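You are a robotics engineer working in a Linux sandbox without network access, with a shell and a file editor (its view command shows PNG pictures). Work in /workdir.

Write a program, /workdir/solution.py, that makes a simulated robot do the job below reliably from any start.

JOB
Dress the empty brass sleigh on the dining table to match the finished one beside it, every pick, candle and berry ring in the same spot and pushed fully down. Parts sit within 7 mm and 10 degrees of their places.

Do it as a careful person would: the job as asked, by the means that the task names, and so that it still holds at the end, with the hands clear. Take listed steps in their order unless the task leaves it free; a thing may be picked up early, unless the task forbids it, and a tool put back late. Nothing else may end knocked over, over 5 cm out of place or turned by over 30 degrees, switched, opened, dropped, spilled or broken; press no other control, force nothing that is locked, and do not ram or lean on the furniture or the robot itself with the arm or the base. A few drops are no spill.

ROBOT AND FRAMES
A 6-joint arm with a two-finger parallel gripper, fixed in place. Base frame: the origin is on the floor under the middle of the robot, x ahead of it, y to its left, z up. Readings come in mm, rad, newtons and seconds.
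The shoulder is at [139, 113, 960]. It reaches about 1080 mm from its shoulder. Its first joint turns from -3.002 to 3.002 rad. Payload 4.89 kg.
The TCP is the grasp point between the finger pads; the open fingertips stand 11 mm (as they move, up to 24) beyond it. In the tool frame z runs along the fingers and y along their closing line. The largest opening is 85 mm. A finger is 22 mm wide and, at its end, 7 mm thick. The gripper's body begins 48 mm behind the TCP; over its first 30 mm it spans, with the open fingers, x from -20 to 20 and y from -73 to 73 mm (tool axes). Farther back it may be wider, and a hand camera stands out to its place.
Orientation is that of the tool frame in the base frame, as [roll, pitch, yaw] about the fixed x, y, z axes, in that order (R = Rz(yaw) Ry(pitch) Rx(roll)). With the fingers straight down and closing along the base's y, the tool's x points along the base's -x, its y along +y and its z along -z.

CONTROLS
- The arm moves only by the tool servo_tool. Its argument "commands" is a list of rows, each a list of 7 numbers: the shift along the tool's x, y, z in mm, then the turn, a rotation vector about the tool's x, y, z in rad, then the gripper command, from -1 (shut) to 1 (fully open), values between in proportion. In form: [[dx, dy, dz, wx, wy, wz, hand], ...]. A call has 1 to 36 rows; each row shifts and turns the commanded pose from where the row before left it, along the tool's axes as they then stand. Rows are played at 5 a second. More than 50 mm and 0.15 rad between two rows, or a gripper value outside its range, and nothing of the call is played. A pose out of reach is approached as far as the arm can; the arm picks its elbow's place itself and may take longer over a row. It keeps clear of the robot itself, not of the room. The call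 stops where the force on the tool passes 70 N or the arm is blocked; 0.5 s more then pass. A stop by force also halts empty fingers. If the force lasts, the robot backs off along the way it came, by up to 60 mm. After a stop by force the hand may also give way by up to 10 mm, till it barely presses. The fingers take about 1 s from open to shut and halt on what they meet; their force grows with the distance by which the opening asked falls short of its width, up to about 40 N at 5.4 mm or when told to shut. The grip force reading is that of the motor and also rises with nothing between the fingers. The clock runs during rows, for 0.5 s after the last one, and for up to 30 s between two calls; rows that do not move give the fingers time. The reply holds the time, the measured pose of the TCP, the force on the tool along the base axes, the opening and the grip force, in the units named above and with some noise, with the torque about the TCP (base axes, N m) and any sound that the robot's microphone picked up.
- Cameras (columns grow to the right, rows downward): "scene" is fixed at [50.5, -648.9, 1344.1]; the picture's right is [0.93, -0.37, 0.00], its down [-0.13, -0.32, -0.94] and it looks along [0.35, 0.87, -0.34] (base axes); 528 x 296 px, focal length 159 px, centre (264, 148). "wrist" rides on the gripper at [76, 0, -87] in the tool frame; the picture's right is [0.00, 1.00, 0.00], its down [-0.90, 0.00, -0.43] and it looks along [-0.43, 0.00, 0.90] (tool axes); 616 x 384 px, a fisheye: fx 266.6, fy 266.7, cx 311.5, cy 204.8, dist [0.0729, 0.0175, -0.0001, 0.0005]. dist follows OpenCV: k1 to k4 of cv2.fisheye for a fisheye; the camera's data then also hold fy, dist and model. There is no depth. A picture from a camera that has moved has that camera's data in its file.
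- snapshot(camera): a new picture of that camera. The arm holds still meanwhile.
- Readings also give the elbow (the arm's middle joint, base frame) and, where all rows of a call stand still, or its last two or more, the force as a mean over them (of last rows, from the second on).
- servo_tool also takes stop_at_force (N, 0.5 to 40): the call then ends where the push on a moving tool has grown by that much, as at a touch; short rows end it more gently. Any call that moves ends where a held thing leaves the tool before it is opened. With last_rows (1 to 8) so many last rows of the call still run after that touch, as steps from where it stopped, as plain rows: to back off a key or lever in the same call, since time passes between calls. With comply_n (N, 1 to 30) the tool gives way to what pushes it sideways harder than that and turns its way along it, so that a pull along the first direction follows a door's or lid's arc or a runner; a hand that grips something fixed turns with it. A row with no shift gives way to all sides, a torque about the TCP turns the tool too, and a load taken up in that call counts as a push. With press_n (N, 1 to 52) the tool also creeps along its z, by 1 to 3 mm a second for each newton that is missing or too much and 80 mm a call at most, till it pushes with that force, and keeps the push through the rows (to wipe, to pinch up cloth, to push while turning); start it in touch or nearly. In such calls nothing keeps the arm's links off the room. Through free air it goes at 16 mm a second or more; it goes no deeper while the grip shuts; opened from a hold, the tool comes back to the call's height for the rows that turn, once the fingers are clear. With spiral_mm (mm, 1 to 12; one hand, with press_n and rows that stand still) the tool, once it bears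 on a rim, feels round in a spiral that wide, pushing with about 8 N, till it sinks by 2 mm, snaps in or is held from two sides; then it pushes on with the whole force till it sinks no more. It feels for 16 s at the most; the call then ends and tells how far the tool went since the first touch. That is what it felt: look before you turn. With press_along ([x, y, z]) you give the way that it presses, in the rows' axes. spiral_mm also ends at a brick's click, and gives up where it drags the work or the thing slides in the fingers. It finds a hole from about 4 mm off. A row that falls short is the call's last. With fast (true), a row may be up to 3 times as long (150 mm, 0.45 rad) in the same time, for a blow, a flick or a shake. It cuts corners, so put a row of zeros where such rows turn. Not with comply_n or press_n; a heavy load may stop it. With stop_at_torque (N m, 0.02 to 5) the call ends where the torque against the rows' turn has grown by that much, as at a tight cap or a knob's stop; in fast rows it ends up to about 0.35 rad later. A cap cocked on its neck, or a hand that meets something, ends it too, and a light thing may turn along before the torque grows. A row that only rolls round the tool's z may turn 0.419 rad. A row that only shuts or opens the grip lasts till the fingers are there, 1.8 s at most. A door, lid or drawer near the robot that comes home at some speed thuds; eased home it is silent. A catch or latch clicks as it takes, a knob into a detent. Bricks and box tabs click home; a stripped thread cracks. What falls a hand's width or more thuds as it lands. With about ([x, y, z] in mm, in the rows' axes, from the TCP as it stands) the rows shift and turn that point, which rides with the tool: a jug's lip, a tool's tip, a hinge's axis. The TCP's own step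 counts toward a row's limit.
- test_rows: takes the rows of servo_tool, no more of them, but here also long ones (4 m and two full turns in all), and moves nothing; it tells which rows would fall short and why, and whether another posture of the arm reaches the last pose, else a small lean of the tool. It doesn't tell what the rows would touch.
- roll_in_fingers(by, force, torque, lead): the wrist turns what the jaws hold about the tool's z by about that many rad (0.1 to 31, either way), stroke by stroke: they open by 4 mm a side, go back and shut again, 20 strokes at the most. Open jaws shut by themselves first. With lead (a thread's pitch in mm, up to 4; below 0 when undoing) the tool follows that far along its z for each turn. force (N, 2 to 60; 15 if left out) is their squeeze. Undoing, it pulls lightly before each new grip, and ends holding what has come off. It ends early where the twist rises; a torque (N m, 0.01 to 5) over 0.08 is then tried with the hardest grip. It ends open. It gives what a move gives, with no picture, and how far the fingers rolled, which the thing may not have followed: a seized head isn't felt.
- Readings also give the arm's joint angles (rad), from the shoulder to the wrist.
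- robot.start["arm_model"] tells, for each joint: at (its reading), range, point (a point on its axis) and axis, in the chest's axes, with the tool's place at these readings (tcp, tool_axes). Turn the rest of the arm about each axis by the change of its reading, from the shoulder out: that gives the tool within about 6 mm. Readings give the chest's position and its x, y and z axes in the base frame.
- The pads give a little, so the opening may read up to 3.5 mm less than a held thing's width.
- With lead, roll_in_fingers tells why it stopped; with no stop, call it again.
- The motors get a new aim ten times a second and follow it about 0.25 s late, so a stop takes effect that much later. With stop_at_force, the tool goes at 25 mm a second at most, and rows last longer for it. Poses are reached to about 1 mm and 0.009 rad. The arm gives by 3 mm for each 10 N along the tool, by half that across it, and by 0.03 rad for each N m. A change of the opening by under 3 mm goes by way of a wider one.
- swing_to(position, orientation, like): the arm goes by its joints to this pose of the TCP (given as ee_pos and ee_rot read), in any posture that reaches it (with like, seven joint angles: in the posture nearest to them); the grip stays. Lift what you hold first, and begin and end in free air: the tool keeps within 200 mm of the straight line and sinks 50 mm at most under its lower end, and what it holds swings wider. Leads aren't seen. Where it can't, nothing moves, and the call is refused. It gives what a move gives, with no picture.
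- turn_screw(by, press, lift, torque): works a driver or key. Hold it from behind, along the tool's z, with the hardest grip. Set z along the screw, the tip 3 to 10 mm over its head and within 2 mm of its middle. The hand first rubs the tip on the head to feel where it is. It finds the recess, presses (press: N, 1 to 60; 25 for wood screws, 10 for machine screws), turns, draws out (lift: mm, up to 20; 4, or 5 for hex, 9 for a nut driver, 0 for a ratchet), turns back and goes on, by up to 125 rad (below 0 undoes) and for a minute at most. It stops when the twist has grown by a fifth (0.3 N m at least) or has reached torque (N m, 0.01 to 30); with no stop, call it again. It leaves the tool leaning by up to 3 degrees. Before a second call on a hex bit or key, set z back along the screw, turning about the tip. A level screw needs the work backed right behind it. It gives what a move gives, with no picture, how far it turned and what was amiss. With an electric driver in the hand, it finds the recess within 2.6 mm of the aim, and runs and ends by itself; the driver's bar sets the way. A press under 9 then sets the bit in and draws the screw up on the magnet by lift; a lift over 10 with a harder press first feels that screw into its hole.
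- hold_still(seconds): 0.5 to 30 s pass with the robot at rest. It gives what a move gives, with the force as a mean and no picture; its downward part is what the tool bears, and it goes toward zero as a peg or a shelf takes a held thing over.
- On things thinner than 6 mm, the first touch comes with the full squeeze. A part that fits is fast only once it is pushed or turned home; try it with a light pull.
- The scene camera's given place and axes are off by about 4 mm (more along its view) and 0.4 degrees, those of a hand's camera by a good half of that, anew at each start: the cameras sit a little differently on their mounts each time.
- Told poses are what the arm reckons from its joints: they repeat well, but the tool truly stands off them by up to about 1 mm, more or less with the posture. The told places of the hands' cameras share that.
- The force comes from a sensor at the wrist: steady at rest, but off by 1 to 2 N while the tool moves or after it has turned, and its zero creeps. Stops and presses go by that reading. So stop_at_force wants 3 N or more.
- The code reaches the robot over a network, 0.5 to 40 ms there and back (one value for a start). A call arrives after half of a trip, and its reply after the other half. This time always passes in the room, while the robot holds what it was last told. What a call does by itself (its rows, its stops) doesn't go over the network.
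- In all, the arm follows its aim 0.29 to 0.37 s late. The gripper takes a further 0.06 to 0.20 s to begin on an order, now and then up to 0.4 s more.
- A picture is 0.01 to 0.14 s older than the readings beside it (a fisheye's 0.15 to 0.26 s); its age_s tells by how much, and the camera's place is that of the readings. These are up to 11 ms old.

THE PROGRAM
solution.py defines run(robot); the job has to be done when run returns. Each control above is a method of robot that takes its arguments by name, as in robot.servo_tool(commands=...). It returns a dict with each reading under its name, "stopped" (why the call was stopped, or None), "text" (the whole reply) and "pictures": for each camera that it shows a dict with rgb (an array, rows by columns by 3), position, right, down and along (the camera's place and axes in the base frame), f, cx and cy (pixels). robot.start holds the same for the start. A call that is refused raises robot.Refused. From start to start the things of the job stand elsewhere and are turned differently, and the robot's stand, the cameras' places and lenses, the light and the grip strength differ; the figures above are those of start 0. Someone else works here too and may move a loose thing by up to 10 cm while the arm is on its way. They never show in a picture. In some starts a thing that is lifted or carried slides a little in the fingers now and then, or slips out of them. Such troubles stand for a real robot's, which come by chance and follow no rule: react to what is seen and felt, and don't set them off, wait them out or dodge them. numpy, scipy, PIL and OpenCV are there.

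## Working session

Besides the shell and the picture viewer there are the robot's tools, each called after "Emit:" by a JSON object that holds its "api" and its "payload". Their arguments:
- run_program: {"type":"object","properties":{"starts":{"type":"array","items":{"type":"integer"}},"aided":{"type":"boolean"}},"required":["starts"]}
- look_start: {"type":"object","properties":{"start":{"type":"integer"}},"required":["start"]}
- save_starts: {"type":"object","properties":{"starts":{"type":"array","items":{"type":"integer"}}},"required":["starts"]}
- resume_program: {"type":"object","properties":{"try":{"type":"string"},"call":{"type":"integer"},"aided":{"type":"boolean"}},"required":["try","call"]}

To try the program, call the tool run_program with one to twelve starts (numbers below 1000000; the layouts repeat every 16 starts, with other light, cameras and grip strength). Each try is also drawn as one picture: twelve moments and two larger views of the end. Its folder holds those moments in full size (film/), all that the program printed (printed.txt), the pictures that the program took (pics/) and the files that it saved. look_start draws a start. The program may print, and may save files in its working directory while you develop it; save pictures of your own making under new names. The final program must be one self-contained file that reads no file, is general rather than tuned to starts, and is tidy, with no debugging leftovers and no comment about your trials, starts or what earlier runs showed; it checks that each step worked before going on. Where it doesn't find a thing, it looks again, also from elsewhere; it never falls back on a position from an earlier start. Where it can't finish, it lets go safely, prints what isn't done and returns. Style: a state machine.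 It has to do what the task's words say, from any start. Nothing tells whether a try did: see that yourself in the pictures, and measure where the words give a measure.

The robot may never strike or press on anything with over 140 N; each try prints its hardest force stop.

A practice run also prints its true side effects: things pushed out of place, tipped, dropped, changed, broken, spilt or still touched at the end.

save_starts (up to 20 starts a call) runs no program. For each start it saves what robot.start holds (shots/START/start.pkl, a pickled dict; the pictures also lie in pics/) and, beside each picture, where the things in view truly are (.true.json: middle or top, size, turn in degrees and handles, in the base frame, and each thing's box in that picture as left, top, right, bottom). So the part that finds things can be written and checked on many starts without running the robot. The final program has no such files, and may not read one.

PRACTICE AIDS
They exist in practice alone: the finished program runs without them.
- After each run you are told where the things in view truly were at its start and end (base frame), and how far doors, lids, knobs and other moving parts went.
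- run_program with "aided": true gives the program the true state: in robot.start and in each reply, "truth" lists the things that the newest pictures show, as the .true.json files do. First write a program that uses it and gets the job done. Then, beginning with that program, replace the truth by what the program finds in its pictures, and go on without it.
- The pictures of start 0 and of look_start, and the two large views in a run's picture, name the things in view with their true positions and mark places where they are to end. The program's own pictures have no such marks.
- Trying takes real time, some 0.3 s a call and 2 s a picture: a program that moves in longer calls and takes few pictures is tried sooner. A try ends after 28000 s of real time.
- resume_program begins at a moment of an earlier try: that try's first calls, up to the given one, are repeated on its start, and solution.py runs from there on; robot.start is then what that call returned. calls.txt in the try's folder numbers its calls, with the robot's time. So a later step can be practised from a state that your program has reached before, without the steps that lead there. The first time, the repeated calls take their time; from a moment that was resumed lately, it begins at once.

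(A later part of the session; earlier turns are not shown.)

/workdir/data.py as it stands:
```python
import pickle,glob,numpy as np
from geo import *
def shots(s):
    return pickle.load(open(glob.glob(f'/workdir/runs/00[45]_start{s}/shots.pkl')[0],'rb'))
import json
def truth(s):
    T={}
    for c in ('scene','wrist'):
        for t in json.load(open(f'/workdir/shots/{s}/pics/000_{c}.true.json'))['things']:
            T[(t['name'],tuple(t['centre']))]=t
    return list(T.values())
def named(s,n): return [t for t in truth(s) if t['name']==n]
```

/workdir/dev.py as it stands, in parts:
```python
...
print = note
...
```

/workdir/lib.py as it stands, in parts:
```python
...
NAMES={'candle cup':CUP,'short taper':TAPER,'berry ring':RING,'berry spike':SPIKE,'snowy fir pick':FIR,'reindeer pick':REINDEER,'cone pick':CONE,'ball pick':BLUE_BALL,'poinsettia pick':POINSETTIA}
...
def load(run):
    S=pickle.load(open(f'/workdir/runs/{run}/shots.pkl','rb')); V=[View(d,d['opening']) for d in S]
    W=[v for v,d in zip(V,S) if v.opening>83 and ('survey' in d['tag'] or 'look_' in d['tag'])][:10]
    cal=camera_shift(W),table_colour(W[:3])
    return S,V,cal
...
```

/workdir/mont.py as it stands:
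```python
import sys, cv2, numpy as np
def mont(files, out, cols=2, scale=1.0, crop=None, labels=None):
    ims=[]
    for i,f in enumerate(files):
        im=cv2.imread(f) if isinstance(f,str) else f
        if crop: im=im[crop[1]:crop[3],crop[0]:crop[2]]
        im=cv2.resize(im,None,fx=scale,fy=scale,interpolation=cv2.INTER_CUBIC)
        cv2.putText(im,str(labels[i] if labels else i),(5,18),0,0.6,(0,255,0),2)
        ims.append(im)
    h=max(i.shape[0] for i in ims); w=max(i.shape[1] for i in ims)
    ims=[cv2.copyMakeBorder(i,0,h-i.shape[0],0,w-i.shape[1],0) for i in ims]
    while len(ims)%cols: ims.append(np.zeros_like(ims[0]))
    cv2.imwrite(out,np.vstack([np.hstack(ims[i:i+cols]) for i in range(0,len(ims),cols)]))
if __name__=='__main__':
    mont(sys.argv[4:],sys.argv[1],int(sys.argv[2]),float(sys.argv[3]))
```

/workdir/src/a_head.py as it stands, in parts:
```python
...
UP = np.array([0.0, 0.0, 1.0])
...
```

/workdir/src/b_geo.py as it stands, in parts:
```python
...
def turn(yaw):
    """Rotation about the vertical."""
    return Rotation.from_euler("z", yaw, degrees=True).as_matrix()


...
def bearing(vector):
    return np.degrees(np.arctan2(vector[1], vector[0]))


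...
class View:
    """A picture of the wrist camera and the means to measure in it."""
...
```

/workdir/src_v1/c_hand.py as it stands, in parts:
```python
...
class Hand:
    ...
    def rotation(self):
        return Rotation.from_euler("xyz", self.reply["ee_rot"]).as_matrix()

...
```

```bash
cd /workdir && ls runs/012_start10; grep -n "" runs/012_start10/log.txt | tail -90 | cut -c1-220
```

```text
calls.txt
film
film.png
log.txt
pics
printed.txt
shots.pkl
solution.py
679:  # 489 take<grasp t 730.3 [727.5, -391.0, 866.9] [3.14, 0.53, -3.025] F [-1.0, -1.3, -0.3] T [0.13, -0.12, 0.08] w 52.1 0.0  
680:  # 490 take<grasp t 733.0 [727.5, -390.7, 821.9] [3.138, 0.53, -3.025] F [0.0, 0.2, 0.5] T [-0.01, 0.04, 0.0] w 52.1 0.1  
681:  pic 124 take<grasp
682:  # 492 grip<take t 735.0 [727.5, -390.7, 822.0] [3.14, 0.53, -3.025] F [0.0, 0.1, 1.0] T [0.01, 0.04, 0.0] w 35.6 38.1  ['mean force: [-0.08, 0.06, 1.01]']
683:  # 493 grasp t 736.7 [727.5, -391.1, 853.8] [3.14, 0.53, -3.025] F [-0.5, 0.1, -0.3] T [0.0, -0.07, -0.01] w 35.6 37.9  
684:  # 494 travel<carry t 738.0 [727.6, -391.0, 946.8] [3.14, 0.529, -3.025] F [-0.2, -0.2, -0.3] T [0.05, -0.03, 0.0] w 35.6 38.0  
685:  # 495 travel<carry t 740.9 [817.5, -405.5, 945.6] [3.14, 0.521, 1.964] F [3.3, 3.3, -0.7] T [-0.45, 0.32, -0.33] w 35.6 38.1  
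686:  # 496 travel<carry t 743.8 [817.4, -405.7, 903.3] [3.14, 0.522, 1.957] F [0.4, 0.4, 0.6] T [-0.01, 0.09, -0.02] w 35.6 37.8  ['mean force: [0.29, 0.26, 0.5]']
687:  pic 125 carry
688:track 2 2 [853.56, -337.18, 823.0] -7.79
689:  # 498 align t 745.7 [815.3, -405.5, 888.3] [3.14, 0.522, 1.957] F [0.5, -0.1, -0.2] T [0.03, 0.06, -0.03] w 35.6 38.4  ['mean force: [0.38, -0.13, -0.35]']
690:  pic 126 align
691:track 2 2 [853.25, -337.29, 823.0] -7.56
692:align gold ball target [816.06, -404.97, 831.94] exp [815.15, -406.11, 831.95] seen [815.54, -406.44, 831.95]
693:  # 500 insert t 747.3 [815.4, -403.1, 880.6] [3.14, 0.522, 1.957] F [-0.2, -0.3, -0.1] T [0.01, -0.03, 0.03] w 35.6 37.7  
694:  # 501 insert t 749.8 [815.8, -404.0, 854.0] [3.14, 0.522, 1.957] F [-0.3, 0.0, 0.3] T [-0.01, -0.06, 0.02] w 35.6 38.1 stopped in row 10: the force on the tool changed by as much as was asked; the commanded pose no
695:insert gold ball short -0.7 off [0.46, -0.15] [-1.3, 0.0, 0.0]
696:  # 502 release t 751.2 [815.9, -404.0, 853.9] [3.14, 0.523, 1.955] F [-0.7, 0.2, 5.0] T [0.01, 0.02, 0.01] w 35.6 38.2  ['mean force: [-0.66, 0.31, 4.98]']
697:pressed gold ball -0.8 [-0.66, 0.31, 4.98]
698:  # 503 grip<let_go t 753.1 [815.9, -404.0, 854.0] [3.14, 0.522, 1.956] F [0.0, -0.4, -0.1] T [0.04, 0.0, 0.01] w 42.5 0.1  ['mean force: [-0.1, -0.06, 0.19]']
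699:  # 504 let_go<release t 754.8 [815.6, -403.8, 880.7] [3.14, 0.522, 1.956] F [-0.2, 0.2, -0.9] T [-0.07, -0.05, -0.01] w 42.5 0.2  
700:  pic 127 release
701:stands 0.63 1.0
702:approach poinsettia 2 [30.0, 46.72, 47.44, 6.0] 2.78 2.78
703:  # 506 travel<locate t 756.9 [814.8, -403.8, 955.0] [3.14, 0.522, 1.956] F [-0.2, 0.0, -0.9] T [-0.03, -0.05, -0.03] w 42.5 0.0  
704:  # 507 travel<locate t 761.0 [738.7, -6.8, 954.5] [-3.137, 0.524, -2.326] F [-6.2, -5.8, 0.8] T [0.71, -0.64, -0.02] w 42.5 0.1  
705:  # 508 travel<locate t 765.3 [738.6, -7.5, 878.3] [3.14, 0.522, -2.325] F [-0.4, 0.4, 0.5] T [-0.09, -0.03, -0.04] w 42.5 0.0  ['mean force: [-0.32, 0.52, 0.33]']
706:  # 509 grip<locate t 767.0 [738.6, -7.5, 878.3] [3.14, 0.522, -2.325] F [-0.5, 0.3, 0.5] T [-0.06, -0.03, -0.03] w 61.1 0.0  ['mean force: [-0.41, 0.42, 0.36]']
707:  pic 128 locate
708:sight poinsettia 0.56 [737.92, -7.71, 765.3] [738.92, -5.71, 765.3]
709:  # 511 take<grasp t 768.0 [738.9, -5.7, 878.3] [-3.141, 0.522, -2.325] F [0.0, 0.3, 0.3] T [-0.08, 0.03, 0.0] w 61.1 0.0  
710:  # 512 take<grasp t 770.8 [738.9, -5.4, 833.6] [-3.141, 0.522, -2.325] F [0.1, 0.0, 0.2] T [-0.01, 0.02, 0.01] w 61.1 0.1  
711:  pic 129 take<grasp
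712:  # 514 grip<take t 772.8 [738.9, -5.5, 833.7] [-3.141, 0.522, -2.325] F [0.2, 0.2, 0.2] T [-0.01, 0.03, 0.01] w 45.0 37.3  ['mean force: [0.25, 0.08, 0.36]']
713:  # 515 grasp t 774.5 [738.9, -5.6, 865.5] [-3.141, 0.522, -2.325] F [0.6, 0.0, -0.9] T [0.06, 0.02, 0.01] w 45.0 37.3  
714:  # 516 travel<carry t 775.9 [739.1, -5.6, 966.0] [-3.141, 0.52, -2.325] F [0.1, 0.3, -0.5] T [0.0, -0.01, -0.03] w 45.0 37.2  
715:  # 517 travel<carry t 778.8 [821.9, -358.1, 963.2] [-3.14, 0.529, -2.311] F [0.0, 0.2, -0.5] T [0.01, -0.01, -0.02] w 45.0 37.8  
716:  # 518 travel<carry t 781.8 [822.4, -356.9, 914.9] [3.135, 0.522, -2.317] F [0.2, -0.7, 0.2] T [0.08, 0.03, 0.04] w 45.0 37.7  ['mean force: [0.24, -0.58, 0.39]']
717:  pic 130 carry
718:track 2 1 [854.5, -337.79, 823.0] -7.56
719:  # 520 align t 783.7 [824.9, -358.3, 902.0] [3.135, 0.522, -2.317] F [-0.3, -0.3, 0.0] T [0.03, -0.03, 0.01] w 45.0 37.6  ['mean force: [0.01, -0.17, 0.15]']
720:  pic 131 align
721:track 2 2 [853.77, -339.03, 823.0] -7.25
722:align poinsettia target [823.09, -357.9, 832.92] exp [825.07, -358.1, 833.86] seen [824.09, -357.84, 833.86]
723:  # 522 insert t 785.3 [822.8, -358.8, 891.4] [3.135, 0.524, -2.316] F [0.3, 0.6, -0.3] T [-0.06, 0.01, -0.02] w 45.0 37.1  
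724:  # 523 insert t 787.7 [823.0, -358.6, 866.8] [3.135, 0.524, -2.316] F [-0.5, 0.1, 0.7] T [0.02, -0.04, 0.0] w 45.0 37.9 stopped in row 9: the force on the tool changed by as much as was asked; the commanded pose now
725:insert poinsettia short 0.4 off [-0.41, 0.9] [-1.3, 0.0, 0.0]
726:  # 524 release t 789.2 [822.9, -358.6, 866.7] [3.136, 0.524, -2.314] F [-0.8, 0.6, 6.1] T [0.07, 0.06, 0.02] w 45.0 37.5  ['mean force: [-0.94, 0.58, 5.82]']
727:pressed poinsettia 0.3 [-0.94, 0.58, 5.82]
728:  # 525 grip<let_go t 791.1 [822.9, -358.6, 866.8] [3.135, 0.524, -2.314] F [-0.4, 0.1, 0.3] T [0.0, -0.04, -0.02] w 51.1 0.0  ['mean force: [-0.14, 0.01, 0.54]']
729:  # 526 let_go<release t 792.8 [822.9, -358.6, 893.5] [3.136, 0.523, -2.314] F [-0.1, -0.2, -0.4] T [0.04, -0.04, -0.02] w 51.1 0.0  
730:  pic 132 release
731:stands 0.62 0.0
732:approach poinsettia 5 [30.0, 11.72, 12.75, 6.0] 2.6 2.6
733:approach poinsettia 5 [35.0, 11.72, 12.75, 6.0] 3.46 3.46
734:  # 528 travel<locate t 794.7 [823.5, -358.7, 965.1] [3.136, 0.522, -2.316] F [-0.5, 0.0, -0.6] T [0.03, -0.09, -0.04] w 51.1 0.0  
735:  # 529 travel<locate t 798.0 [748.6, 69.8, 966.0] [3.138, 0.616, -2.937] F [2.1, 0.7, -0.5] T [-0.07, 0.17, -0.06] w 51.1 0.1  
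736:  # 530 travel<locate t 802.7 [749.7, 69.5, 878.5] [-3.14, 0.606, -2.936] F [0.3, 0.7, 0.1] T [-0.09, 0.05, -0.05] w 51.1 0.0  ['mean force: [0.04, 0.71, 0.26]']
737:  # 531 grip<locate t 804.2 [749.7, 69.5, 878.5] [-3.14, 0.606, -2.936] F [0.3, 0.8, 0.3] T [-0.1, 0.07, -0.05] w 61.1 0.0  ['mean force: [0.17, 0.69, 0.34]']
738:  pic 133 locate
739:sight poinsettia 0.57 [749.94, 69.8, 765.3] [748.94, 74.3, 765.3]
740:  # 533 take<grasp t 805.1 [749.4, 75.1, 878.9] [-3.14, 0.606, -2.936] F [0.1, -0.2, -0.2] T [0.02, -0.02, 0.01] w 61.1 0.1  
741:  # 534 take<grasp t 808.0 [749.1, 73.9, 833.4] [-3.14, 0.606, -2.936] F [0.1, 0.9, 0.4] T [-0.1, 0.04, -0.06] w 61.1 0.1  
742:  pic 134 take<grasp
743:  # 536 grip<take t 810.0 [749.1, 73.8, 833.5] [-3.14, 0.606, -2.936] F [-0.1, 0.8, 0.5] T [-0.1, 0.03, -0.06] w 44.0 37.2  ['mean force: [-0.15, 0.84, 0.57]']
744:  # 537 grasp t 811.7 [748.3, 73.9, 865.1] [-3.14, 0.606, -2.936] F [-0.3, 0.6, -0.2] T [-0.06, -0.04, -0.06] w 44.0 36.3  
745:  # 538 travel<carry t 813.0 [748.4, 73.9, 967.7] [-3.14, 0.606, -2.936] F [-0.2, 0.3, 0.0] T [-0.04, -0.02, -0.03] w 44.0 37.2  
746:  # 539 travel<carry t 815.5 [841.2, -216.5, 967.1] [-3.142, 0.613, -2.925] F [0.0, 0.5, 0.5] T [-0.07, 0.06, -0.03] w 44.0 36.5  
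747:  # 540 travel<carry t 818.8 [840.6, -216.9, 914.6] [3.14, 0.611, -2.917] F [-0.6, -0.3, 0.4] T [0.04, -0.05, 0.02] w 44.0 37.1  ['mean force: [-0.52, -0.34, 0.29]']
748:  pic 135 carry
749:track 2 2 [853.91, -338.04, 823.0] -7.75
750:  # 542 align t 820.7 [841.9, -215.6, 899.9] [3.14, 0.611, -2.917] F [0.1, 0.1, -0.4] T [0.01, -0.01, 0.0] w 44.0 37.1  ['mean force: [0.2, 0.08, -0.15]']
751:  pic 136 align
752:track 2 2 [854.19, -337.73, 823.0] -7.52
753:align poinsettia target [842.1, -215.11, 831.83] exp [842.92, -215.74, 832.22] seen [842.48, -214.91, 832.22]
754:  # 544 insert t 822.3 [841.1, -216.3, 891.5] [3.14, 0.611, -2.917] F [0.4, 0.0, -0.2] T [-0.02, 0.03, 0.02] w 44.0 36.8  
755:  # 545 insert t 824.7 [840.4, -215.7, 866.7] [3.14, 0.613, -2.917] F [0.2, 0.0, 0.9] T [0.03, -0.02, 0.0] w 44.0 37.1 stopped in row 9: the force on the tool changed by as much as was asked; the commanded pose now l
756:insert poinsettia short 0.5 off [-0.45, 0.81] [-1.3, 0.0, 0.0]
757:  # 546 release t 826.2 [840.3, -215.7, 866.6] [3.14, 0.614, -2.915] F [-0.3, 0.7, 6.1] T [0.02, 0.03, -0.02] w 44.0 36.8  ['mean force: [-0.31, 0.41, 5.71]']
758:pressed poinsettia 0.4 [-0.31, 0.41, 5.71]
759:  # 547 grip<let_go t 828.1 [840.3, -215.7, 866.7] [3.14, 0.613, -2.916] F [0.0, -0.1, -0.1] T [0.03, 0.0, 0.0] w 50.8 0.0  ['mean force: [0.13, -0.1, 0.23]']
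760:  # 548 let_go<release t 829.8 [840.8, -215.7, 893.6] [3.14, 0.613, -2.916] F [0.0, 0.3, -1.0] T [-0.01, -0.08, -0.05] w 50.8 0.0  
761:  pic 137 release
762:stands 0.36 1.0
763:  # 550 travel<rise t 831.4 [840.8, -215.6, 999.7] [3.14, 0.611, -2.917] F [-0.4, 0.5, -1.0] T [-0.01, -0.13, -0.07] w 50.8 0.0  
764:  # 551 travel<rise t 833.3 [640.2, -216.4, 1000.3] [3.142, 0.264, 3.14] F [0.8, 1.2, -0.6] T [-0.15, 0.06, -0.03] w 50.8 0.0  
765:  # 552 travel<rise t 835.0 [640.2, -215.8, 1079.9] [3.141, 0.26, 3.14] F [0.1, 0.8, -1.0] T [-0.09, -0.06, -0.03] w 50.8 0.0  ['mean force: [-0.13, 1.28, -0.58]']
766:  # 553 grip<rise t 836.9 [640.2, -215.8, 1079.9] [3.141, 0.26, -3.134] F [-0.2, 0.7, -0.9] T [-0.09, -0.1, -0.04] w 85.2 0.1  ['mean force: [0.14, 0.85, -0.94]']
767:  pic 138 finish
768:undone [('blue ball', 4)]
```

```bash
cd /workdir && awk '/approach blue ball/{f=1} f{print}' runs/012_start10/log.txt | head -175 | grep -v "^track\|  pic" | sed -e 's/stopped in row.*/STOP/' -e "s/\['mean force/[mf/" | cut -c1-190 | head -110
```

```text
approach blue ball 4 [30.0, -7.11, 37.38, 6.0] 6.0 2.34
  # 305 travel<locate t 485.3 [829.8, -310.0, 913.2] [-3.142, 0.522, 3.011] F [0.6, 0.0, -1.1] T [-0.02, -0.01, -0.04] w 40.9 0.1  
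  # 306 travel<locate t 486.6 [728.1, -325.1, 912.9] [3.136, 0.524, 3.014] F [0.7, 0.3, -0.5] T [-0.03, 0.07, -0.03] w 40.9 0.0  
  # 307 travel<locate t 489.7 [728.4, -324.3, 867.3] [-3.138, 0.52, 3.02] F [-0.3, -0.7, 0.4] T [0.09, -0.02, 0.05] w 40.9 0.0  [mf: [-0.48, -0.43, 0.41]']
  # 308 grip<locate t 491.4 [728.4, -323.9, 866.4] [-3.138, 0.52, 3.02] F [-0.8, -0.1, 0.3] T [0.02, -0.1, 0.01] w 52.1 0.1  [mf: [-0.66, -0.36, 0.32]']
sight blue ball 0.93 [728.26, -324.34, 765.3] [730.76, -324.84, 765.3]
  # 310 take<grasp t 492.4 [730.4, -324.3, 866.4] [-3.138, 0.52, 3.02] F [-0.9, -0.3, 0.8] T [0.02, -0.07, 0.02] w 52.1 0.2  
  # 311 take<grasp t 495.0 [731.4, -324.4, 822.2] [-3.138, 0.52, 3.02] F [0.4, 0.1, -0.4] T [-0.01, 0.03, 0.01] w 52.1 0.1  
  # 313 grip<take t 496.8 [731.4, -324.4, 822.4] [-3.138, 0.52, 3.02] F [0.3, 0.5, 0.3] T [-0.04, 0.03, -0.02] w 35.6 38.2  [mf: [0.02, 0.37, -0.02]']
  # 314 grasp t 498.5 [731.0, -324.4, 854.7] [-3.138, 0.52, 3.02] F [0.2, 0.0, -1.2] T [0.0, -0.05, -0.01] w 35.6 38.1  
  # 315 travel<carry t 499.6 [731.0, -324.9, 914.4] [-3.14, 0.52, 3.02] F [0.3, 0.1, -0.9] T [-0.02, -0.01, 0.0] w 35.6 38.0  
  # 316 travel<carry t 501.8 [835.6, -262.3, 915.7] [-3.136, 0.525, -2.487] F [-2.4, -1.9, -0.2] T [0.24, -0.3, 0.01] w 35.6 37.9  
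  # 317 travel<carry t 503.5 [835.6, -263.5, 902.2] [-3.142, 0.522, -2.489] F [0.2, 0.0, 0.5] T [-0.01, 0.07, 0.02] w 35.6 37.9  [mf: [0.52, 0.02, 0.54]']
  # 319 align t 505.5 [835.5, -263.5, 889.4] [-3.142, 0.522, -2.489] F [0.0, 0.0, -0.1] T [0.0, 0.0, 0.01] w 35.6 37.7  [mf: [0.12, -0.07, -0.04]']
align blue ball target [836.0, -262.35, 831.93] exp [836.11, -263.37, 832.66] seen [835.12, -263.57, 832.66]
  # 321 insert t 507.1 [836.5, -262.6, 880.3] [-3.142, 0.522, -2.489] F [0.7, -0.2, -0.1] T [0.02, 0.09, 0.04] w 35.6 38.2  
  # 322 insert t 508.5 [836.3, -262.8, 874.5] [-3.142, 0.52, -2.489] F [-0.1, 0.0, 0.3] T [0.01, -0.01, -0.01] w 35.6 38.3 STOP
insert blue ball short 19.4 off [0.22, 0.3] [-1.3, 0.0, 0.0]
  # 323 insert t 509.6 [836.3, -262.7, 888.7] [-3.142, 0.52, -2.489] F [0.0, 0.2, -1.1] T [0.01, -0.05, -0.04] w 35.6 37.5  
  # 324 align t 510.9 [837.2, -262.6, 889.3] [-3.142, 0.522, -2.489] F [-0.5, 0.3, 0.5] T [-0.06, -0.04, -0.03] w 35.6 37.9  [mf: [-0.5, 0.06, 0.21]']
align blue ball target [835.71, -262.43, 832.0] exp [836.81, -262.81, 832.7] seen [836.63, -262.95, 832.7]
  # 326 insert t 512.5 [834.6, -263.3, 879.7] [-3.142, 0.522, -2.489] F [0.1, -0.2, 0.8] T [-0.01, 0.06, 0.03] w 35.6 37.3  
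  # 327 insert t 513.9 [835.1, -263.7, 874.3] [-3.142, 0.52, -2.489] F [-0.2, -0.1, 0.8] T [-0.03, -0.05, -0.02] w 35.6 37.4 STOP
insert blue ball short 19.2 off [0.09, 0.06] [-1.3, 0.0, 0.0]
  # 328 insert t 515.0 [835.1, -263.5, 888.7] [-3.142, 0.52, -2.489] F [0.1, -0.1, -0.9] T [0.04, -0.04, -0.01] w 35.6 37.6  
  # 329 align t 516.3 [837.4, -262.8, 889.4] [-3.142, 0.522, -2.489] F [-0.2, 0.0, 0.3] T [-0.01, -0.01, 0.0] w 35.6 37.3  [mf: [-0.04, -0.01, 0.24]']
align blue ball target [835.97, -262.51, 832.02] exp [836.62, -263.04, 832.78] seen [836.44, -263.18, 832.78]
  # 331 insert t 517.9 [836.5, -262.1, 880.3] [-3.142, 0.522, -2.489] F [-0.3, 0.5, 0.5] T [-0.1, 0.02, -0.02] w 35.6 37.3  
  # 332 insert t 519.3 [836.4, -262.2, 874.3] [-3.142, 0.52, -2.489] F [0.7, 0.1, 0.4] T [-0.02, 0.07, 0.01] w 35.6 37.4 STOP
insert blue ball short 19.19 off [-0.95, 0.04] [-1.3, 0.0, 0.0]
  # 333 insert t 520.4 [836.2, -262.2, 888.8] [-3.142, 0.52, -2.489] F [-0.1, 0.1, -1.2] T [0.06, -0.11, -0.04] w 35.6 37.7  
  # 334 align t 521.6 [838.1, -262.5, 889.0] [-3.142, 0.522, -2.489] F [0.2, -0.1, 0.5] T [-0.02, 0.05, 0.03] w 35.6 37.9  [mf: [-0.07, -0.17, 0.57]']
align blue ball target [835.98, -262.58, 832.04] exp [837.44, -262.93, 832.24] seen [837.26, -263.07, 832.24]
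  # 336 insert t 523.3 [835.5, -261.3, 880.5] [-3.142, 0.522, -2.489] F [0.0, 0.2, 0.4] T [-0.05, 0.03, -0.01] w 35.6 37.4  
  # 337 insert t 524.6 [835.7, -261.4, 874.3] [-3.142, 0.522, -2.489] F [0.2, 0.0, 0.6] T [0.0, -0.03, -0.01] w 35.6 37.5 STOP
insert blue ball short 19.19 off [-0.07, 0.62] [-1.3, 0.0, 0.0]
  # 338 insert t 525.7 [835.8, -261.4, 889.4] [-3.142, 0.52, -2.489] F [0.1, -0.4, -0.7] T [0.08, -0.03, 0.01] w 35.6 38.0  
  # 339 align t 527.0 [837.4, -262.5, 889.2] [-3.142, 0.522, -2.489] F [-0.5, 0.1, 0.2] T [-0.02, -0.05, -0.02] w 35.6 38.0  [mf: [-0.33, 0.22, 0.3]']
align blue ball target [836.24, -262.41, 832.05] exp [836.68, -263.11, 832.43] seen [836.5, -263.25, 832.43]
  # 341 insert t 528.6 [837.6, -263.3, 880.0] [-3.142, 0.522, -2.489] F [0.1, 0.2, 0.5] T [-0.05, 0.03, -0.01] w 35.6 38.0  
  # 342 insert t 529.9 [837.6, -263.1, 874.5] [-3.142, 0.52, -2.489] F [-0.2, 0.1, 0.3] T [0.0, -0.04, -0.02] w 35.6 38.0 STOP
insert blue ball short 19.39 off [-0.15, 0.45] [-1.3, 0.0, 0.0]
  # 343 insert t 531.0 [837.7, -263.2, 888.6] [-3.142, 0.52, -2.489] F [0.7, 0.1, -1.2] T [0.05, 0.01, 0.0] w 35.6 37.9  
  # 344 align t 532.3 [837.6, -262.0, 889.6] [-3.142, 0.522, -2.489] F [-0.2, -0.3, -0.4] T [0.05, -0.04, 0.02] w 35.6 38.1  [mf: [-0.19, -0.13, -0.25]']
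align blue ball target [835.74, -262.41, 832.07] exp [836.52, -262.63, 832.86] seen [836.38, -262.45, 832.86]
  # 346 insert t 533.9 [835.7, -264.0, 880.1] [-3.142, 0.522, -2.489] F [0.4, -0.2, 1.0] T [-0.01, 0.12, 0.05] w 35.6 38.0  
  # 347 insert t 535.2 [835.2, -264.0, 874.2] [-3.142, 0.522, -2.489] F [-0.2, 0.1, 0.6] T [-0.04, -0.06, -0.02] w 35.6 37.9 STOP
insert blue ball short 19.08 off [0.52, 0.3] [-1.3, 0.0, 0.0]
  # 348 insert t 536.3 [835.4, -263.9, 888.9] [-3.142, 0.52, -2.489] F [-0.6, -0.1, -0.9] T [0.06, -0.13, -0.03] w 35.6 38.1  
  # 349 align t 537.6 [837.7, -262.4, 889.9] [-3.142, 0.522, -2.489] F [0.3, 0.5, -0.1] T [-0.05, 0.03, 0.0] w 35.6 37.9  [mf: [0.37, 0.26, -0.18]']
align blue ball target [835.81, -262.41, 832.07] exp [836.37, -262.74, 832.95] seen [836.37, -262.74, 832.95]
  # 351 insert t 539.2 [838.6, -261.2, 879.9] [-3.142, 0.52, -2.489] F [0.0, -0.4, 0.4] T [0.02, 0.03, 0.03] w 35.6 37.8  
  # 352 insert t 540.6 [838.3, -261.1, 874.4] [-3.142, 0.522, -2.489] F [0.2, 0.4, 0.6] T [-0.06, -0.01, -0.02] w 35.6 37.3 STOP
insert blue ball short 19.28 off [-0.26, 0.28] [-1.3, 0.0, 0.0]
  # 353 insert t 541.7 [838.3, -260.7, 888.3] [-3.142, 0.52, -2.489] F [0.0, -0.1, -0.4] T [0.03, -0.01, 0.0] w 35.6 37.7  
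  # 354 align t 543.0 [838.2, -262.2, 890.1] [-3.142, 0.522, -2.489] F [-0.2, 0.8, 0.0] T [-0.08, -0.03, -0.06] w 35.6 37.5  [mf: [0.2, 0.28, 0.13]']
align blue ball target [836.07, -262.41, 832.07] exp [836.77, -262.85, 833.24] seen [836.6, -262.99, 833.24]
  # 356 insert t 544.6 [835.3, -262.1, 880.5] [-3.142, 0.522, -2.489] F [0.2, -0.5, 0.1] T [0.06, 0.03, 0.06] w 35.6 37.6  
  # 357 insert t 545.9 [835.2, -262.1, 874.1] [-3.142, 0.52, -2.489] F [0.0, -0.3, 1.0] T [0.01, 0.04, 0.02] w 35.6 37.8 STOP
insert blue ball short 18.98 off [-0.3, 0.3] [-1.3, 0.0, 0.0]
  # 358 insert t 547.0 [835.2, -262.8, 889.5] [-3.142, 0.52, -2.489] F [-0.2, 0.1, -0.8] T [0.02, -0.06, -0.03] w 35.6 37.8  
  # 359 align t 548.3 [838.2, -261.2, 889.6] [-3.142, 0.522, -2.489] F [-0.5, -0.1, 0.2] T [-0.01, -0.05, -0.02] w 35.6 38.0  [mf: [-0.1, -0.11, 0.39]']
align blue ball target [836.23, -262.41, 832.09] exp [836.57, -262.06, 832.93] seen [836.57, -262.06, 832.93]
  # 361 insert t 549.9 [836.7, -264.5, 880.4] [-3.142, 0.522, -2.489] F [0.6, 0.0, 0.1] T [-0.01, 0.07, 0.03] w 35.6 37.5  
  # 362 insert t 551.3 [836.5, -264.5, 874.3] [-3.142, 0.522, -2.489] F [-0.4, -0.3, 1.0] T [0.0, -0.06, 0.01] w 35.6 37.6 STOP
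insert blue ball short 19.17 off [-0.52, -0.12] [-1.3, 0.0, 0.0]
  # 363 insert t 552.4 [836.5, -264.2, 888.8] [-3.142, 0.52, -2.489] F [0.0, 0.0, -0.5] T [0.03, -0.01, -0.02] w 35.6 38.3  
  # 364 align t 553.7 [838.9, -262.7, 889.8] [-3.142, 0.522, -2.489] F [-0.1, -0.2, 0.7] T [-0.01, 0.02, 0.02] w 35.6 37.7  [mf: [-0.31, -0.05, 0.31]']
align blue ball target [835.83, -262.99, 832.09] exp [837.27, -263.77, 832.93] seen [837.27, -263.77, 832.93]
  # 366 insert t 555.2 [836.6, -261.3, 880.0] [-3.142, 0.522, -2.489] F [0.6, 0.5, 0.5] T [-0.09, 0.1, 0.01] w 35.6 37.4  
  # 367 insert t 556.6 [836.5, -261.3, 874.2] [-3.142, 0.522, -2.489] F [0.1, -0.5, 0.4] T [0.06, -0.08, 0.0] w 35.6 37.5 STOP
insert blue ball short 19.06 off [-0.57, 0.29] [-1.3, 0.0, 0.0]
  # 368 insert t 557.7 [836.4, -261.5, 889.1] [-3.142, 0.52, -2.489] F [-0.1, -0.5, -1.5] T [0.11, -0.08, 0.0] w 35.6 38.3  
  # 369 align t 559.0 [838.3, -262.6, 889.0] [-3.142, 0.522, -2.489] F [-0.6, 0.0, 0.0] T [-0.01, -0.08, -0.02] w 35.6 37.5  [mf: [-0.51, 0.09, 0.07]']
align blue ball target [836.04, -262.74, 832.09] exp [836.77, -263.7, 832.4] seen [836.59, -263.84, 832.4]
  # 371 insert t 560.6 [838.8, -262.8, 880.7] [-3.142, 0.522, -2.489] F [0.5, 0.1, 0.8] T [-0.04, 0.11, 0.01] w 35.6 38.3  
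  # 372 insert t 561.9 [838.4, -262.7, 874.2] [-3.142, 0.522, -2.489] F [0.8, 0.1, 0.7] T [-0.03, 0.03, 0.03] w 35.6 37.5 STOP
insert blue ball short 19.06 off [-0.51, 0.41] [-1.3, 0.0, 0.0]
  # 373 insert t 563.0 [838.5, -262.7, 888.7] [-3.142, 0.52, -2.489] F [-0.3, 0.3, -1.4] T [0.03, -0.14, -0.03] w 35.6 37.9  
  # 374 align t 564.3 [839.0, -262.4, 890.0] [-3.142, 0.522, -2.489] F [0.2, 0.1, -0.3] T [0.0, 0.02, -0.01] w 35.6 37.4  [mf: [-0.04, 0.02, -0.13]']
align blue ball target [835.99, -262.82, 832.11] exp [837.49, -263.55, 833.19] seen [837.49, -263.55, 833.19]
  # 376 insert t 566.0 [836.8, -262.4, 880.2] [-3.142, 0.522, -2.489] F [0.4, -0.4, 0.5] T [0.01, 0.09, 0.06] w 35.6 37.4  
  # 377 insert t 567.3 [836.3, -262.4, 874.3] [-3.142, 0.52, -2.489] F [0.6, 0.6, 0.7] T [-0.1, 0.04, -0.03] w 35.6 37.7 STOP
insert blue ball short 19.16 off [-0.98, 0.49] [-1.3, 0.0, 0.0]
  # 378 insert t 568.4 [836.8, -262.7, 888.9] [-3.142, 0.52, -2.489] F [-0.4, 0.8, -0.9] T [-0.07, -0.1, -0.09] w 35.6 37.8  
  # 379 align t 569.7 [837.8, -262.1, 890.2] [-3.142, 0.522, -2.489] F [0.0, -0.1, 0.0] T [0.03, -0.01, 0.02] w 35.6 37.2  [mf: [0.0, -0.18, 0.07]']
align blue ball target [836.06, -262.74, 832.11] exp [836.32, -263.35, 833.32] seen [836.15, -263.49, 833.32]
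  # 381 insert t 571.3 [835.2, -265.1, 879.7] [-3.142, 0.522, -2.489] F [0.8, -0.3, 0.3] T [0.0, 0.13, 0.04] w 35.6 37.7  
  # 382 insert t 572.8 [834.9, -265.0, 874.3] [-3.142, 0.522, -2.489] F [0.2, 0.6, 0.4] T [-0.08, -0.04, -0.03] w 35.6 37.7 STOP
insert blue ball short 19.15 off [0.33, -0.07] [-1.3, 0.0, 0.0]
  # 383 insert t 573.8 [834.8, -264.7, 888.9] [-3.142, 0.52, -2.489] F [-0.3, 0.0, -1.2] T [0.06, -0.11, -0.02] w 35.6 37.9  
  # 384 align t 575.1 [838.8, -262.4, 889.2] [-3.142, 0.522, -2.489] F [0.0, 0.3, 0.4] T [-0.07, 0.02, -0.01] w 35.6 37.9  [mf: [0.01, 0.15, 0.54]']
align blue ball target [836.07, -262.32, 832.13] exp [837.02, -263.15, 832.51] seen [837.02, -263.15, 832.51]
  # 386 insert t 576.8 [840.6, -260.3, 880.9] [-3.142, 0.522, -2.489] F [-0.2, 0.2, 0.1] T [-0.03, 0.0, -0.01] w 35.6 37.6  
  # 387 insert t 578.1 [840.4, -260.3, 874.3] [-3.142, 0.522, -2.489] F [-0.3, -0.2, 1.0] T [0.01, -0.1, -0.01] w 35.6 37.7 STOP
insert blue ball short 19.15 off [0.1, -0.16] [-1.3, 0.0, 0.0]
  # 388 travel<put_back t 579.4 [840.3, -260.1, 959.7] [-3.142, 0.52, -2.489] F [0.0, -0.2, -0.6] T [0.05, -0.04, 0.0] w 35.6 38.0  
  # 389 travel<put_back t 581.5 [731.1, -324.7, 959.5] [3.141, 0.522, 3.016] F [2.3, 2.4, -0.8] T [-0.28, 0.21, -0.22] w 35.6 37.1  
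  # 390 travel<put_back t 587.0 [730.3, -325.0, 854.2] [-3.134, 0.522, 3.02] F [0.2, 0.1, 0.7] T [-0.01, 0.06, 0.01] w 35.6 37.8  [mf: [0.2, 0.01, 0.54]']
  # 391 put_back t 588.9 [730.7, -324.7, 836.3] [-3.135, 0.524, 3.019] F [-0.2, -0.1, 0.5] T [0.0, -0.07, 0.01] w 35.6 38.3 STOP
  # 392 grip<let_go t 590.6 [730.7, -324.7, 836.3] [-3.135, 0.524, 3.019] F [-0.2, 0.1, -0.3] T [-0.01, -0.05, -0.01] w 52.1 0.1  [mf: [-0.23, 0.12, -0.27]', 'heard: thud']
  # 393 let_go<put_back t 592.3 [731.4, -324.3, 866.3] [-3.135, 0.522, 3.019] F [-0.5, 0.1, -1.1] T [-0.02, -0.13, -0.02] w 52.1 0.1  ['heard: thud']
SEARCH
  # 394 travel<rise t 593.9 [731.5, -324.7, 999.8] [-3.135, 0.522, 3.019] F [0.1, -0.8, -1.3] T [0.08, -0.07, 0.03] w 52.1 0.1  
  # 395 travel<rise t 595.1 [639.7, -324.6, 1000.8] [3.136, 0.26, -3.138] F [-0.7, 0.0, -0.9] T [0.01, -0.13, 0.02] w 52.1 0.1  
  # 396 travel<rise t 596.8 [641.2, -324.0, 1080.4] [3.14, 0.258, -3.138] F [-1.0, -0.2, -1.0] T [0.04, -0.19, 0.02] w 52.1 0.0  [mf: [-1.2, -0.1, -0.81]']
  # 397 grip<rise t 598.9 [641.0, -324.0, 1080.4] [-3.138, 0.259, 3.14] F [-0.7, -0.3, -1.1] T [0.05, -0.15, 0.02] w 85.2 0.1  [mf: [-0.71, -0.36, -0.97]']
  # 398 look_from<search t 601.2 [680.9, -137.6, 1049.9] [3.14, 0.258, -3.138] F [-0.8, -0.6, -0.7] T [0.1, -0.15, 0.04] w 85.2 0.0  [mf: [-0.71, -0.27, -0.96]']
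  # 400 look_from<search t 603.4 [680.2, -287.4, 1049.9] [-3.141, 0.267, 3.138] F [-0.6, 0.3, -0.5] T [-0.02, -0.09, 0.0] w 85.2 0.0  [mf: [-0.59, -0.29, -0.53]']
  # 402 look_from<search t 605.6 [680.6, -438.1, 1050.0] [3.138, 0.258, 3.138] F [-0.5, 0.0, -0.7] T [0.01, -0.1, 0.02] w 85.2 0.0  [mf: [-0.73, -0.07, -0.62]']
```

```bash
cd /workdir && cat > t22.py <<'E'
from lib import *
S,V,cal=load('012_start10')
for i,d in enumerate(S):
    if d['call'] in range(316,330): print(i,d['tag'],d['call'])
i=[i for i,d in enumerate(S) if d['call']==320][0]
T=S[i]['truth']
for t in T:
    if t['centre'][1]>-520: print(t['name'],t['centre'],t.get('size'),t.get('yaw'),t.get('foot_top_z'))
mont([S[j]['rgb'][::-1,::-1,::-1].copy() for j in (i-1,i)],'v/a.png',1,2)
E
python3 t22.py
```

```text
79 carry 318
80 align 320
81 align 325
brass sleigh [854.0, -340.0, 822.0] [362.0, 118.0, 125.0] -98.0 [760.0, 885.0]
poinsettia pick [751.0, 75.0, 797.0] [45.0, 45.0, 64.0] -98.0 [765.0, 829.0]
poinsettia pick [739.0, -4.0, 797.0] [45.0, 45.0, 64.0] -98.0 [765.0, 829.0]
berry spike [885.0, -318.0, 868.0] [18.0, 18.0, 140.0] -148.0 [798.0, 938.0]
berry spike [877.0, -365.0, 868.0] [18.0, 18.0, 140.0] -139.0 [798.0, 938.0]
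snowy fir pick [898.0, -223.0, 875.0] [40.0, 40.0, 153.0] -133.0 [797.0, 952.0]
short taper [872.0, -412.0, 881.0] [18.0, 18.0, 108.0] -155.0 [827.0, 935.0]
short taper [891.0, -270.0, 881.0] [18.0, 18.0, 108.0] -116.0 [827.0, 935.0]
snowy fir pick [866.0, -461.0, 875.0] [40.0, 40.0, 153.0] -138.0 [797.0, 952.0]
candle cup [891.0, -269.0, 822.0] [27.0, 27.0, 49.0] -119.0 [798.0, 847.0]
candle cup [872.0, -412.0, 822.0] [27.0, 27.0, 49.0] -143.0 [798.0, 847.0]
cone pick [830.0, -309.0, 836.0] [35.0, 35.0, 77.0] -104.0 [798.0, 875.0]
ball pick [831.0, -267.0, 871.0] [36.0, 36.0, 68.0] -46.0 [836.0, 906.0]
ball pick [728.0, -390.0, 800.0] [36.0, 36.0, 68.0] -90.0 [766.0, 834.0]
reindeer pick [810.0, -453.0, 845.0] [35.0, 30.0, 95.0] -98.0 [798.0, 893.0]
berry ring [889.0, -270.0, 852.0] [36.0, 36.0, 10.0] -74.0 [847.0, 858.0]
```

View /workdir/v/a.png

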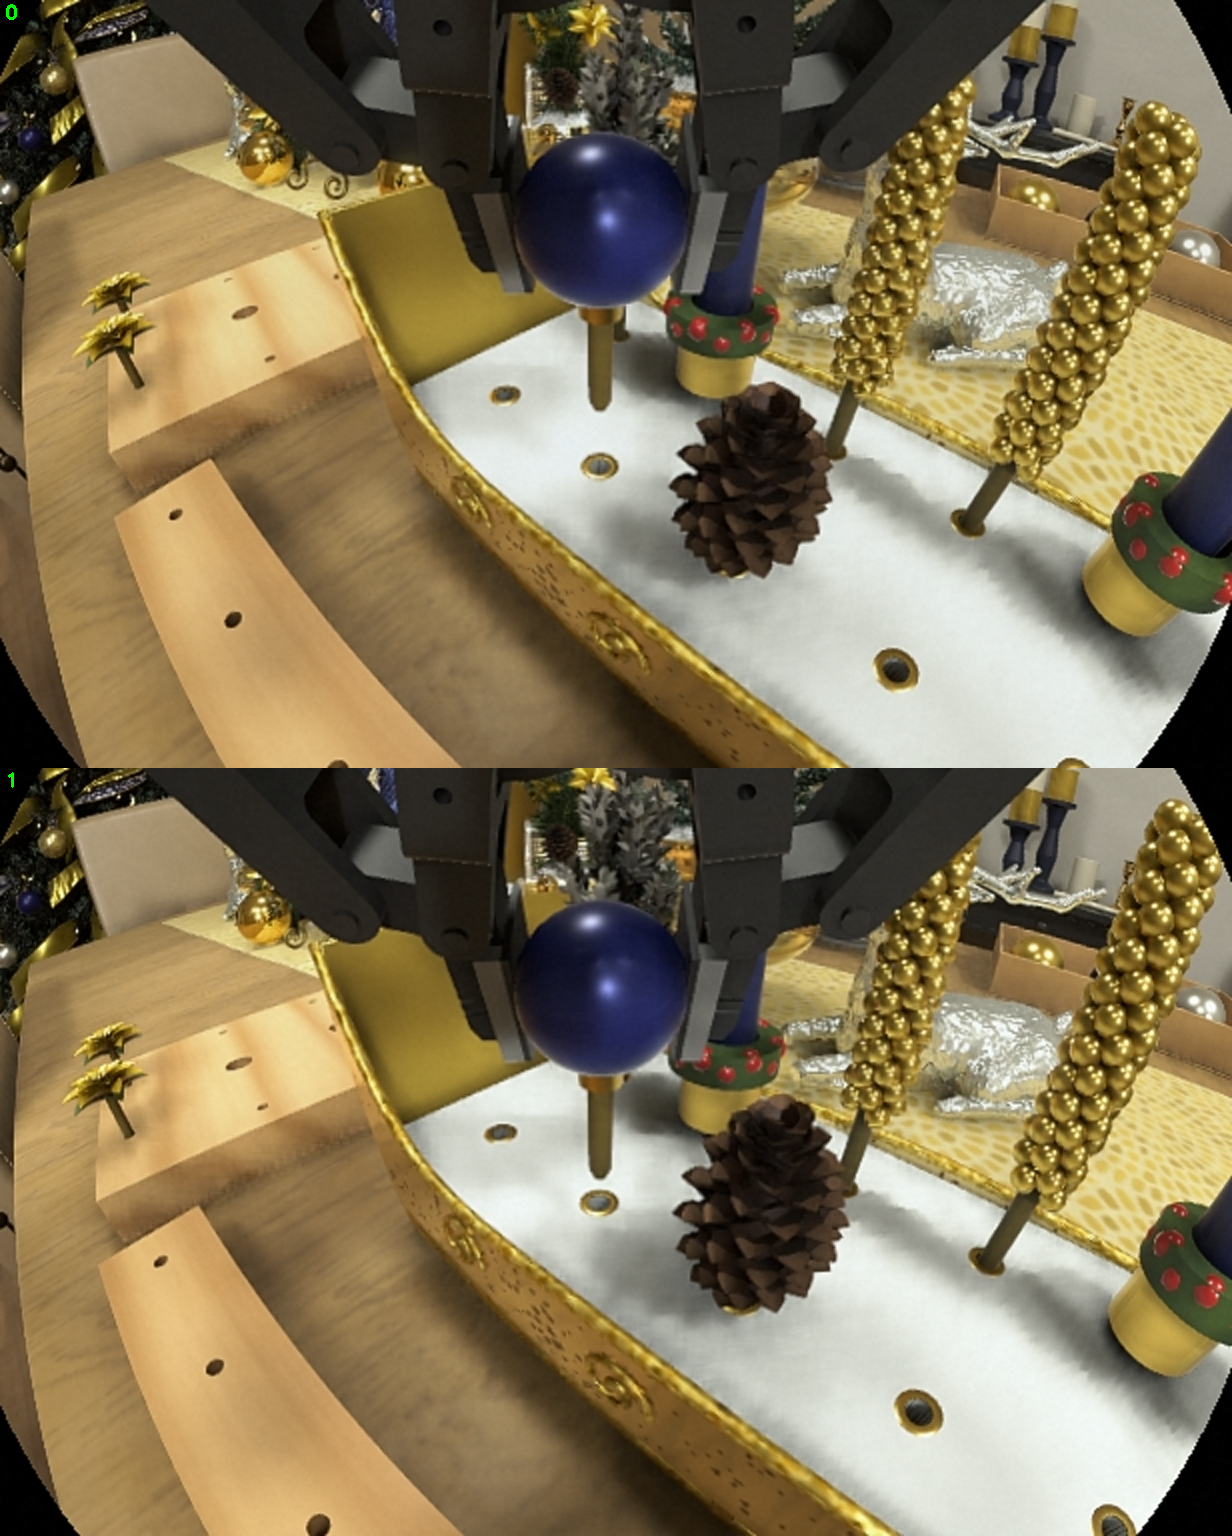

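```bash
cd /workdir && cat > t23.py <<'E'
from lib import *
import sys
for run in sys.argv[1:]:
    S=pickle.load(open(f'runs/{run}/shots.pkl','rb')); out=[]
    for i,d in enumerate(S):
        if d['tag'].startswith('carry') and d['truth']:
            v=View(d,d['opening'])
            T=[t for t in d['truth'] if t['name'] in NAMES]
            t=min(T,key=lambda t:np.linalg.norm(np.array(t['centre'])-v.tcp+[0,0,NAMES[t['name']].grip-t['size'][2]/2]))
            k=NAMES[t['name']]; e=v.tcp-(k.grip-t['size'][2]/2)*UP
            yaw=bearing(v.rotation[:,2]); dd=(np.array(t['centre'])-e)@turn(yaw)
            h=t['foot_top_z'][1]-t['foot_top_z'][0]-t['size'][2]
            if np.linalg.norm(dd)>2.6 or h>1: out.append(f"{i}:{k.name[:5]} {np.round(dd,1).tolist()} h{h:+.0f}")
    print(run,*out)
E
python3 t23.py $(ls runs | grep -E "^01")
```

```text
010_start13 14:reind [-1.1, -0.2, 0.2] h+2 24:blue  [-2.9, 0.8, -0.3] h+3 30:blue  [0.3, 0.5, 0.1] h+2 47:poins [0.8, -0.6, -1.4] h+3 53:candl [-5.5, -0.7, -0.4] h+1 59:candl [-2.9, -1.1, 0.7] h+1 65:taper [-3.9, -1.2, -0.5] h+1
010_start9 12:candl [-5.1, -0.9, -0.3] h+1 18:candl [-4.9, -1.8, -0.6] h+2 24:taper [-8.1, -1.2, -0.3] h+1
011_start0 17:candl [-3.1, 1.3, -0.6] h+1 32:berry [-2.8, -0.2, -0.3] h+1 37:berry [-3.5, 0.6, -0.7] h+1 42:berry [4.6, 1.7, 0.1] h+1 48:berry [2.1, 1.6, 0.1] h+1 75:blue  [-3.0, 0.1, -0.8] h+2 81:blue  [-2.6, 1.5, -0.5] h+1
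011_start1 34:berry [-4.8, -1.6, 0.1] h+1 39:taper [-0.7, -1.9, -72.9] h+0 44:berry [2.6, -1.3, -1.6] h+0 50:berry [3.8, -0.9, -0.2] h+0 58:fir [-0.1, -0.3, -2.3] h+2 84:blue  [-3.8, -0.4, -0.6] h+1 105:poins [-0.0, -1.4, -0.5] h+2
011_start2 17:candl [-2.9, 0.3, -0.4] h+0 32:berry [-4.0, -0.3, 0.2] h+1 37:berry [-5.2, -0.2, 0.3] h+1 69:reind [-3.6, -0.1, 1.5] h+0 74:cone [-2.7, -0.2, 0.7] h+1 79:blue  [-4.5, 0.2, 0.5] h+0 90:poins [-0.9, 0.5, -1.5] h+2
011_start3
011_start4 38:taper [-1.3, 1.5, -73.2] h+0 43:berry [-3.2, 1.4, -0.6] h+1 48:berry [3.8, 1.8, -1.2] h+1 56:berry [3.0, 0.5, -2.0] h+1 65:fir [-2.8, 1.0, -1.2] h+1 75:fir [0.4, 2.1, -0.2] h+2 105:blue  [-4.3, 0.4, -0.6] h+1
011_start5 33:taper [1.8, 1.2, -71.9] h+0 38:berry [-3.6, 0.6, 0.3] h+1 43:berry [4.0, 0.7, -0.5] h+0 49:berry [6.6, 1.2, -0.4] h+0 61:fir [2.2, 1.1, -0.7] h+1 78:blue  [-1.7, 0.7, -1.1] h+3 91:blue  [-1.4, 1.5, -0.4] h+2
011_start6 17:candl [-3.5, -0.8, 0.7] h+1 23:taper [-2.1, -1.3, -1.2] h+1 34:berry [-3.0, -0.5, -0.1] h+0 39:berry [-2.5, -1.3, -1.1] h+1 44:berry [2.8, -0.8, -1.2] h+0 50:berry [2.6, 0.4, -0.7] h+0 66:reind [-2.6, -1.5, -0.1] h+0 76:blue  [-3.6, -0.1, 0.7] h+1
011_start7 33:berry [-3.6, 0.9, -0.2] h+0
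012_start10 35:taper [-0.4, 2.4, -72.4] h+0 45:berry [3.9, 1.5, -0.8] h+0 51:berry [2.9, 1.9, -0.3] h+1 57:fir [1.7, 1.7, -0.7] h+2 63:fir [1.6, 2.2, -0.8] h+2 79:blue  [-5.9, 0.6, 4.4] h+1 130:poins [1.6, 1.5, -1.3] h+2 135:poins [2.1, 1.3, -1.1] h+2
012_start11 12:candl [-4.6, 1.6, 0.5] h+1 27:taper [-3.2, 1.4, -0.6] h+0 32:taper [-1.1, 1.2, -72.6] h+0 37:berry [-5.2, 1.1, 0.1] h+1 53:fir [-3.3, 2.4, -0.7] h+1 59:fir [-2.1, 2.1, -0.5] h+1 69:reind [-4.3, 1.1, 0.1] h+0 74:cone [-3.8, 1.4, 0.5] h+0 80:blue  [-4.8, 0.7, -0.5] h+0 86:blue  [-2.3, 1.3, 0.2] h+0
012_start12 12:candl [-2.6, -0.7, 0.0] h+1 17:candl [-3.7, 0.0, 0.4] h+0 39:taper [-1.9, 0.8, -72.8] h+0 44:berry [-4.0, 0.9, -0.3] h+1 60:fir [-4.2, 1.7, -0.9] h+2 68:fir [-2.0, 2.2, -1.4] h+2 76:fir [-2.6, -0.6, -0.5] h+2 84:fir [-0.5, 0.2, 0.2] h+2 92:fir [1.8, 0.8, -9.4] h+1 136:reind [-2.6, 0.4, 0.5] h+0 146:blue  [-6.8, 0.5, 3.2] h+2
012_start13 98:berry [3.6, -1.6, -0.9] h+1 104:berry [3.6, -1.1, -1.5] h+1
012_start14 12:candl [-2.8, -0.4, 0.4] h+0 32:taper [-1.8, -2.0, -71.7] h+0 48:berry [2.9, -0.2, -0.1] h+0 81:blue  [-3.7, -0.2, 1.0] h+1
012_start3 44:taper [0.3, -0.8, -71.9] h+0 82:blue  [-3.4, -0.4, 0.5] h+1 97:poins [0.5, -1.6, -0.4] h+2
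012_start7 17:candl [-2.3, 0.3, 1.5] h+0 32:berry [-3.1, 1.0, -0.6] h+0 37:berry [-3.3, 1.5, -0.3] h+1 42:berry [4.3, 0.7, -1.3] h+0 48:berry [2.7, 1.4, -1.2] h+0 54:fir [-5.3, -0.5, -1.5] h+1 70:cone [-2.1, 1.1, -0.1] h+2 75:blue  [-4.9, 1.2, 1.3] h+2 81:blue  [-3.3, 0.5, 0.5] h+0
012_start8 12:candl [-1.7, 0.0, -5.3] h+0 20:candl [-3.5, 0.3, -0.8] h+1 30:taper [-4.0, 0.8, -0.7] h+0 36:taper [-3.3, 1.6, -73.0] h+0 41:berry [-4.4, 0.7, -0.4] h+1 52:berry [2.1, 1.4, -1.9] h+1 58:fir [-3.6, 1.7, -0.4] h+1 79:cone [-2.6, 0.1, -0.6] h+1 84:blue  [-4.3, 0.3, 1.1] h+1 95:poins [0.1, 1.3, -1.2] h+2
```

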